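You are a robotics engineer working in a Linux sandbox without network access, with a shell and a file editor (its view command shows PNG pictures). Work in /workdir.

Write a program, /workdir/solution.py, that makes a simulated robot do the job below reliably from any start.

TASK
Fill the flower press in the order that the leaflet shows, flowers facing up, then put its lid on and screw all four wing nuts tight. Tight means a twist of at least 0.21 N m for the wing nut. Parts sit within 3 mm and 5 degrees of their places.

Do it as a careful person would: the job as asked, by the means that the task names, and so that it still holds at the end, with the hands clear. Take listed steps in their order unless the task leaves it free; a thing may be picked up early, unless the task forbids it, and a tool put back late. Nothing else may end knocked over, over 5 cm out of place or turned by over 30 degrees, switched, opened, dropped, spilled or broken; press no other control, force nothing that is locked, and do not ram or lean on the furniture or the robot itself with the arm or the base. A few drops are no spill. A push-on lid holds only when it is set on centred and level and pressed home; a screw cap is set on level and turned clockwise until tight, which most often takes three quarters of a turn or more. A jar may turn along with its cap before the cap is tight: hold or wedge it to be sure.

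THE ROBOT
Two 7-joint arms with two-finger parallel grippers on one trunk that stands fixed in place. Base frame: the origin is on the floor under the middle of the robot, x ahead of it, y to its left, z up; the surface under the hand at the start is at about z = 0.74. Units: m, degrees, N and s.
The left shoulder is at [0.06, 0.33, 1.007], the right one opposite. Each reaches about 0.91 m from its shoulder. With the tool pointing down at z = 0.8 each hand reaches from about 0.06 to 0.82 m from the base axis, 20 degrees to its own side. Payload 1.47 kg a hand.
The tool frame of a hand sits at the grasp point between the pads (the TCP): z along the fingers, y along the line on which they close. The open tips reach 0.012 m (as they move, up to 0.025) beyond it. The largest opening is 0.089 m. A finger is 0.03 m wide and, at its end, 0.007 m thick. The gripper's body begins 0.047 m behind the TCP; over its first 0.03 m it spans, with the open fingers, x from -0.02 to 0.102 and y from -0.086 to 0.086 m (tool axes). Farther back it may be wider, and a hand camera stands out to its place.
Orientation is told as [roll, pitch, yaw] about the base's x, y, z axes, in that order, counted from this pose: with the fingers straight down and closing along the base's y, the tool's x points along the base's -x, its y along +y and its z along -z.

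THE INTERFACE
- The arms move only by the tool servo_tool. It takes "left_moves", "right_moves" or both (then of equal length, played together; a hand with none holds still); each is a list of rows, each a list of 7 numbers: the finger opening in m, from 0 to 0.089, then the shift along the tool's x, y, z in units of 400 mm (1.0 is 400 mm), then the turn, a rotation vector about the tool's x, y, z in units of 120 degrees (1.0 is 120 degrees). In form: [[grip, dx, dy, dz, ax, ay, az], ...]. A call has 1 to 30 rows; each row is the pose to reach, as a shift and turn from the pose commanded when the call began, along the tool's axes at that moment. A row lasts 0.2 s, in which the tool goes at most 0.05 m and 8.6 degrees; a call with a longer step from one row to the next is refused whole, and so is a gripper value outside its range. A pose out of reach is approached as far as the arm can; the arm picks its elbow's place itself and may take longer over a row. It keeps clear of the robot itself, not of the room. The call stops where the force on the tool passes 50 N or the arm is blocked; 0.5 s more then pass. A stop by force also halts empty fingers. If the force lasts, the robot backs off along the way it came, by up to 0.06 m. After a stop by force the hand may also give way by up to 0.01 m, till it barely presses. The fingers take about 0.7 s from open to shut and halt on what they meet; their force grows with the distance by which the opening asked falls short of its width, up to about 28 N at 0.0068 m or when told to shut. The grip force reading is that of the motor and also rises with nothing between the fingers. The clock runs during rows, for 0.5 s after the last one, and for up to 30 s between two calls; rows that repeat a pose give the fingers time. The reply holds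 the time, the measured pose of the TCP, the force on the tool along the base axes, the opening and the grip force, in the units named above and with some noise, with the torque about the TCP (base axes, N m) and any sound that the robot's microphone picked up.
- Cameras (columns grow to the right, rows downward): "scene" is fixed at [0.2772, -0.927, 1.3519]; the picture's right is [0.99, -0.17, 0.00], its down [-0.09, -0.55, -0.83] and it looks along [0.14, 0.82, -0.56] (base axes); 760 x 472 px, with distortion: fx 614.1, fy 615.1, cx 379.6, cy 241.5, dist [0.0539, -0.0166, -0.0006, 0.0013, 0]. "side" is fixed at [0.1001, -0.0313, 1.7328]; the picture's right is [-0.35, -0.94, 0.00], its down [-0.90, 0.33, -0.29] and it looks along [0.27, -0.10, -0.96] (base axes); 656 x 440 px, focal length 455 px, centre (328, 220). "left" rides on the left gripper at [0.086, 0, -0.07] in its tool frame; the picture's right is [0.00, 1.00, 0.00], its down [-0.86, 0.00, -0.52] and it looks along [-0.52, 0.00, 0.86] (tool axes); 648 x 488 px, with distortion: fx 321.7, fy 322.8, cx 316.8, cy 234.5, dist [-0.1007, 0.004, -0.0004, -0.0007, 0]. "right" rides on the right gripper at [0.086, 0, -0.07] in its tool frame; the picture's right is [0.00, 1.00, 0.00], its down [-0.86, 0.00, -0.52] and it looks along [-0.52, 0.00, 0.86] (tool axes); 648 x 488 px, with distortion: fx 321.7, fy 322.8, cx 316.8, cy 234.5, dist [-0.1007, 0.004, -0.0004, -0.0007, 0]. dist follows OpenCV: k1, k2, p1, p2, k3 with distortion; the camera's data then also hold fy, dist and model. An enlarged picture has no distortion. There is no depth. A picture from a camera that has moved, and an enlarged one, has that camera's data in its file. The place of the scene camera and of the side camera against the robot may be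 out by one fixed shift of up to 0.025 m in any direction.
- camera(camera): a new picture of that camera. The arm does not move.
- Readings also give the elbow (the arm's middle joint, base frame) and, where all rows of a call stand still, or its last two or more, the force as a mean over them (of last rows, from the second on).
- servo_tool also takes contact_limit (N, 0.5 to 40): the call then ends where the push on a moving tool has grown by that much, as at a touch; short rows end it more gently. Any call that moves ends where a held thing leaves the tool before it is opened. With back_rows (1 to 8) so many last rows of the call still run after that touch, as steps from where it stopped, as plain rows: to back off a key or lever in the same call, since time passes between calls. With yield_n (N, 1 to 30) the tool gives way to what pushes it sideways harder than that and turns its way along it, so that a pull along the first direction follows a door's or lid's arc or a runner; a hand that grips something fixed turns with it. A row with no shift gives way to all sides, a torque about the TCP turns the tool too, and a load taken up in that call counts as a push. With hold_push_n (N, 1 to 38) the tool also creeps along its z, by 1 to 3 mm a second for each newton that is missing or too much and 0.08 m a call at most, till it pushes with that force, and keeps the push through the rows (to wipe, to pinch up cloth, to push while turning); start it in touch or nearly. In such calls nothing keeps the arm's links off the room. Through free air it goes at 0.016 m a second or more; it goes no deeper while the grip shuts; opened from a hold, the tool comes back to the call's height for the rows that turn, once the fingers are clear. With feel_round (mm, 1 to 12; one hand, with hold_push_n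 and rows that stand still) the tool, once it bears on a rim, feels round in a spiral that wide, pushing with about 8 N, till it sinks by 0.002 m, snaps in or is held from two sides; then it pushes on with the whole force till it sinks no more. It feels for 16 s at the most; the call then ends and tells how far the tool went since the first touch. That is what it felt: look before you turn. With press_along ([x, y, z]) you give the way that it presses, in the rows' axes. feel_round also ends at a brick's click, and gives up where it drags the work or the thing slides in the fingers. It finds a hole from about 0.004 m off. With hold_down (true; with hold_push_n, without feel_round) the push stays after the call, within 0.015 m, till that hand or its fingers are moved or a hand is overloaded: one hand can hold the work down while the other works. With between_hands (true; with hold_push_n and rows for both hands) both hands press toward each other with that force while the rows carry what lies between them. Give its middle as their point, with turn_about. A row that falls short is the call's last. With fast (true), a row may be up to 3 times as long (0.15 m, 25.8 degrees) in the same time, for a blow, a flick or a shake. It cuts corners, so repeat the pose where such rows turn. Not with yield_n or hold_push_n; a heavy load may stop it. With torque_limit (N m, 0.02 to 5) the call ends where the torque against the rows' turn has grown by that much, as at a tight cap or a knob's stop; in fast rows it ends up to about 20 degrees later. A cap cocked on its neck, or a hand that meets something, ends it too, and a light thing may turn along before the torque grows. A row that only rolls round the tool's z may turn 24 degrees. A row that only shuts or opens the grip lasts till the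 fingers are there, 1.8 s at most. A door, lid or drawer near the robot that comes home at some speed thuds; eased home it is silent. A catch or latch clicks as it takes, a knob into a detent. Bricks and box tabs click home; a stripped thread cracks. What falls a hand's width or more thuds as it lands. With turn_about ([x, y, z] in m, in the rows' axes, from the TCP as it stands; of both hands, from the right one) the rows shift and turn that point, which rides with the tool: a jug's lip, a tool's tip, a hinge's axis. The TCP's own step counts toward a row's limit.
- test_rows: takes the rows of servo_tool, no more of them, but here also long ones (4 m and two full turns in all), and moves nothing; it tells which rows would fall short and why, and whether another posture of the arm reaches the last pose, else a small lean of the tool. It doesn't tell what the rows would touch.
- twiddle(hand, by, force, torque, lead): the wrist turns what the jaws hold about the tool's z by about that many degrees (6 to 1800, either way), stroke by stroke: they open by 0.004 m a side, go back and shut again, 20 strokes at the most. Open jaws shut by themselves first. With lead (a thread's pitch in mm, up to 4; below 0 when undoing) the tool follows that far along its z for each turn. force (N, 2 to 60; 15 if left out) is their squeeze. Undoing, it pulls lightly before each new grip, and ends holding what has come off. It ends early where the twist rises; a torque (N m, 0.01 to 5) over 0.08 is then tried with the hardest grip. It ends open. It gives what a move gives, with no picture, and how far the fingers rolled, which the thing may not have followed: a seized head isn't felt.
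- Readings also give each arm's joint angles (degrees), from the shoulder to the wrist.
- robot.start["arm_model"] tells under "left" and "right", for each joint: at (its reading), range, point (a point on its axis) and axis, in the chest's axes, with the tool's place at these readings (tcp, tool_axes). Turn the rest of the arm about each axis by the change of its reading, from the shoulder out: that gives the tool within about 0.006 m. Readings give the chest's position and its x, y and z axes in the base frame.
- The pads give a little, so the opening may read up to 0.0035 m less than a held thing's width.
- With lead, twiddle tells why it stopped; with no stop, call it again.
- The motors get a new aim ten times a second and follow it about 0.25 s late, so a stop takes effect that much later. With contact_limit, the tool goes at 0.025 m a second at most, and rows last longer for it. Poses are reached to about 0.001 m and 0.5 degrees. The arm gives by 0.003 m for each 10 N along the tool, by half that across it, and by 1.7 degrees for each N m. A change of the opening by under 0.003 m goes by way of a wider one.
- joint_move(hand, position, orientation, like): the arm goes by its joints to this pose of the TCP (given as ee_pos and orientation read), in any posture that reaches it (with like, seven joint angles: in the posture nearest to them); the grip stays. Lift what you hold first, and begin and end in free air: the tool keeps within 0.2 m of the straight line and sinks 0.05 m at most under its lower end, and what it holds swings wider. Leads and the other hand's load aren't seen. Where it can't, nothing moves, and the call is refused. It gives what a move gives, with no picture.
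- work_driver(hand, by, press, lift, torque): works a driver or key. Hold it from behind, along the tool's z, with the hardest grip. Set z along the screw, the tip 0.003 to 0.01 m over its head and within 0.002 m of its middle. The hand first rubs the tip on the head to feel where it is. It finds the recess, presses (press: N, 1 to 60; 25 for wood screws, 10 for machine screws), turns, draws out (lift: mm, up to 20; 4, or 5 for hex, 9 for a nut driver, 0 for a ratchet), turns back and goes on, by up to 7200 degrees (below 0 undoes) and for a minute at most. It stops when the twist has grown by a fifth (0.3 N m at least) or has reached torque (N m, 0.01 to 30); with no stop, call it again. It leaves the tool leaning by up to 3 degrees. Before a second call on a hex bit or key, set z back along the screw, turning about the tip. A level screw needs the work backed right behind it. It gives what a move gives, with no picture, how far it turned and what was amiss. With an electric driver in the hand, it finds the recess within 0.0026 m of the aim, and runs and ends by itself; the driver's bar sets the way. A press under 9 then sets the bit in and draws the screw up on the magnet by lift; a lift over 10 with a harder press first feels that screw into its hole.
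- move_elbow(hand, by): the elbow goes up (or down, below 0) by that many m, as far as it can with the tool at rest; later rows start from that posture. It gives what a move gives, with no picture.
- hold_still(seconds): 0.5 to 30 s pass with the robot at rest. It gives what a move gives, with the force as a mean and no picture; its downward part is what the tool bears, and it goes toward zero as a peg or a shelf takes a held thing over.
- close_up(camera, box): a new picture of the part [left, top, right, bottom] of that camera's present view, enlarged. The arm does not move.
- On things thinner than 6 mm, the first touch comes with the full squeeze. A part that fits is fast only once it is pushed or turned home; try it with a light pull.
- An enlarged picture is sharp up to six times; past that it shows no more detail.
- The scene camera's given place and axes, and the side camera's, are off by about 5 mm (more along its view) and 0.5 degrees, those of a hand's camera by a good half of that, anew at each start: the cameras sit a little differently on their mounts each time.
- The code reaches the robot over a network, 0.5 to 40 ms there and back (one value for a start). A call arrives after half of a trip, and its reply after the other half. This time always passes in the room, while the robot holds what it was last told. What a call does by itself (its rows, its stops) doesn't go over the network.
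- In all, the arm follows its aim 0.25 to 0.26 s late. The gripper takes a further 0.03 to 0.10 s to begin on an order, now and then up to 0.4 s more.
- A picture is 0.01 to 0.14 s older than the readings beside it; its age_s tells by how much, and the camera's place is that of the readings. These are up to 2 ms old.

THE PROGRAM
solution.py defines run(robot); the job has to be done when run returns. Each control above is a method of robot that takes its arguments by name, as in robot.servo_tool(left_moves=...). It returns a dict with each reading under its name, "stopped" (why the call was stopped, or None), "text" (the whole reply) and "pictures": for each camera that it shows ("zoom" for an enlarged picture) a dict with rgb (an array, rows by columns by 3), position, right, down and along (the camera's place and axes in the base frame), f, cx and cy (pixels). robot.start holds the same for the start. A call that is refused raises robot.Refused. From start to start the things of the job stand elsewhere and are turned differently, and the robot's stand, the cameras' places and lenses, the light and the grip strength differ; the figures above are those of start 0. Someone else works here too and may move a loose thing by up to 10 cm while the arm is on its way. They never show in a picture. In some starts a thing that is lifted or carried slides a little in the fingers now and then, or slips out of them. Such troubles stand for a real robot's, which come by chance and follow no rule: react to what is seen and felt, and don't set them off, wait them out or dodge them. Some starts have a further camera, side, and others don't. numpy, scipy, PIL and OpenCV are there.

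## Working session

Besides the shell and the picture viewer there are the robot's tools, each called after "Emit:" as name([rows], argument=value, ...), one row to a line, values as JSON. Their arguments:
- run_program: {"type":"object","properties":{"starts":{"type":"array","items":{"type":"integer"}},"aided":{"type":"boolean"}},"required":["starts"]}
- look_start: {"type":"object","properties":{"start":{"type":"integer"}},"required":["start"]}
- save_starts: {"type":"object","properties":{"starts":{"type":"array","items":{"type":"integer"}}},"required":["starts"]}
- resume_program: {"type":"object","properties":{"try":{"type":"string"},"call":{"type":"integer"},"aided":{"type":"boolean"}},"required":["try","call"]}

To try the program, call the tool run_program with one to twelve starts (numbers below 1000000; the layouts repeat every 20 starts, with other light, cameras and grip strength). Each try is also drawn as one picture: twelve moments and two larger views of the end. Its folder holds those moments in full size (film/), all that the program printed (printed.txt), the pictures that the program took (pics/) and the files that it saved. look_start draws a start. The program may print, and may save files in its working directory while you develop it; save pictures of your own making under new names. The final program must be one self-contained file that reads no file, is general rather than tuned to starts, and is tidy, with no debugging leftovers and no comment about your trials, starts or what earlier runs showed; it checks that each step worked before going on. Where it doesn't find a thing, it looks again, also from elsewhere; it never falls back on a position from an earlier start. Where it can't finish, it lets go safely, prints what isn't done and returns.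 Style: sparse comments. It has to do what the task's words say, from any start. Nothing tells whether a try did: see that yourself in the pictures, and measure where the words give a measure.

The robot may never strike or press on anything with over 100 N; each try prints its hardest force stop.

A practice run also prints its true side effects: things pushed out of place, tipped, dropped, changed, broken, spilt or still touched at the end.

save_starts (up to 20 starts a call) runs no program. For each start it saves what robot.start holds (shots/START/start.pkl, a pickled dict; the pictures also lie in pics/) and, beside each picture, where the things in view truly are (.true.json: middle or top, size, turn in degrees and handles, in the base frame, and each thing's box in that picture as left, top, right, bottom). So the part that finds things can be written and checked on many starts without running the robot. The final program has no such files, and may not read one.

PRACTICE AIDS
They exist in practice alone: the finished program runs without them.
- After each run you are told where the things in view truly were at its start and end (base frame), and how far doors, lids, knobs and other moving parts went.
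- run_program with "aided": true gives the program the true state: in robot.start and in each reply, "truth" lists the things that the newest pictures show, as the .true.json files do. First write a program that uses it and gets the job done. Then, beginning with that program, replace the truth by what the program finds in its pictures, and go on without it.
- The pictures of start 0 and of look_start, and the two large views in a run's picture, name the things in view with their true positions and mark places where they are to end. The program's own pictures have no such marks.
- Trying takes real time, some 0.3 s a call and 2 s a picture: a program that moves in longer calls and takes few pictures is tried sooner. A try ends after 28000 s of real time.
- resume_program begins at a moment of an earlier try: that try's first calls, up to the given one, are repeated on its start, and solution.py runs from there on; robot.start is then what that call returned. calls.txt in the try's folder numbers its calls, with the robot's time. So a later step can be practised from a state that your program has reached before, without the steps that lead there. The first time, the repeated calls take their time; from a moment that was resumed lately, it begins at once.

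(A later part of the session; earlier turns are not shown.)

View /workdir/v/a.png

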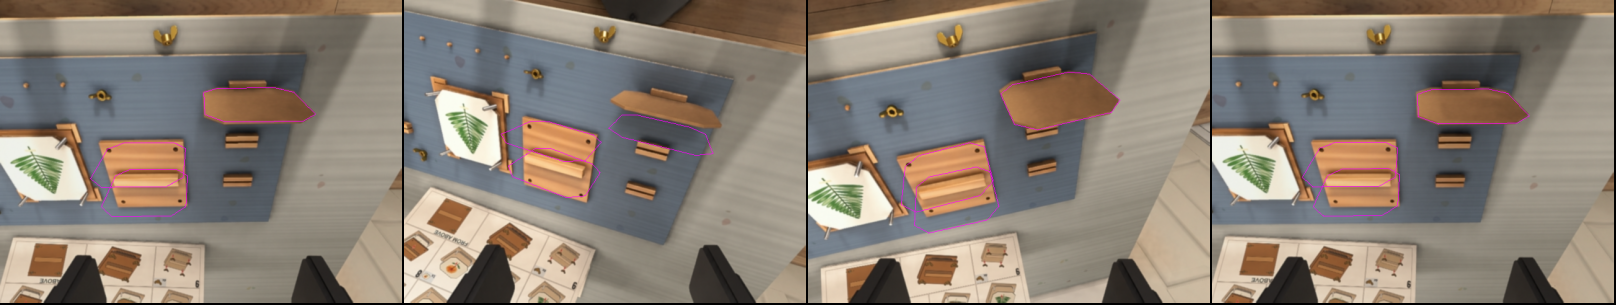

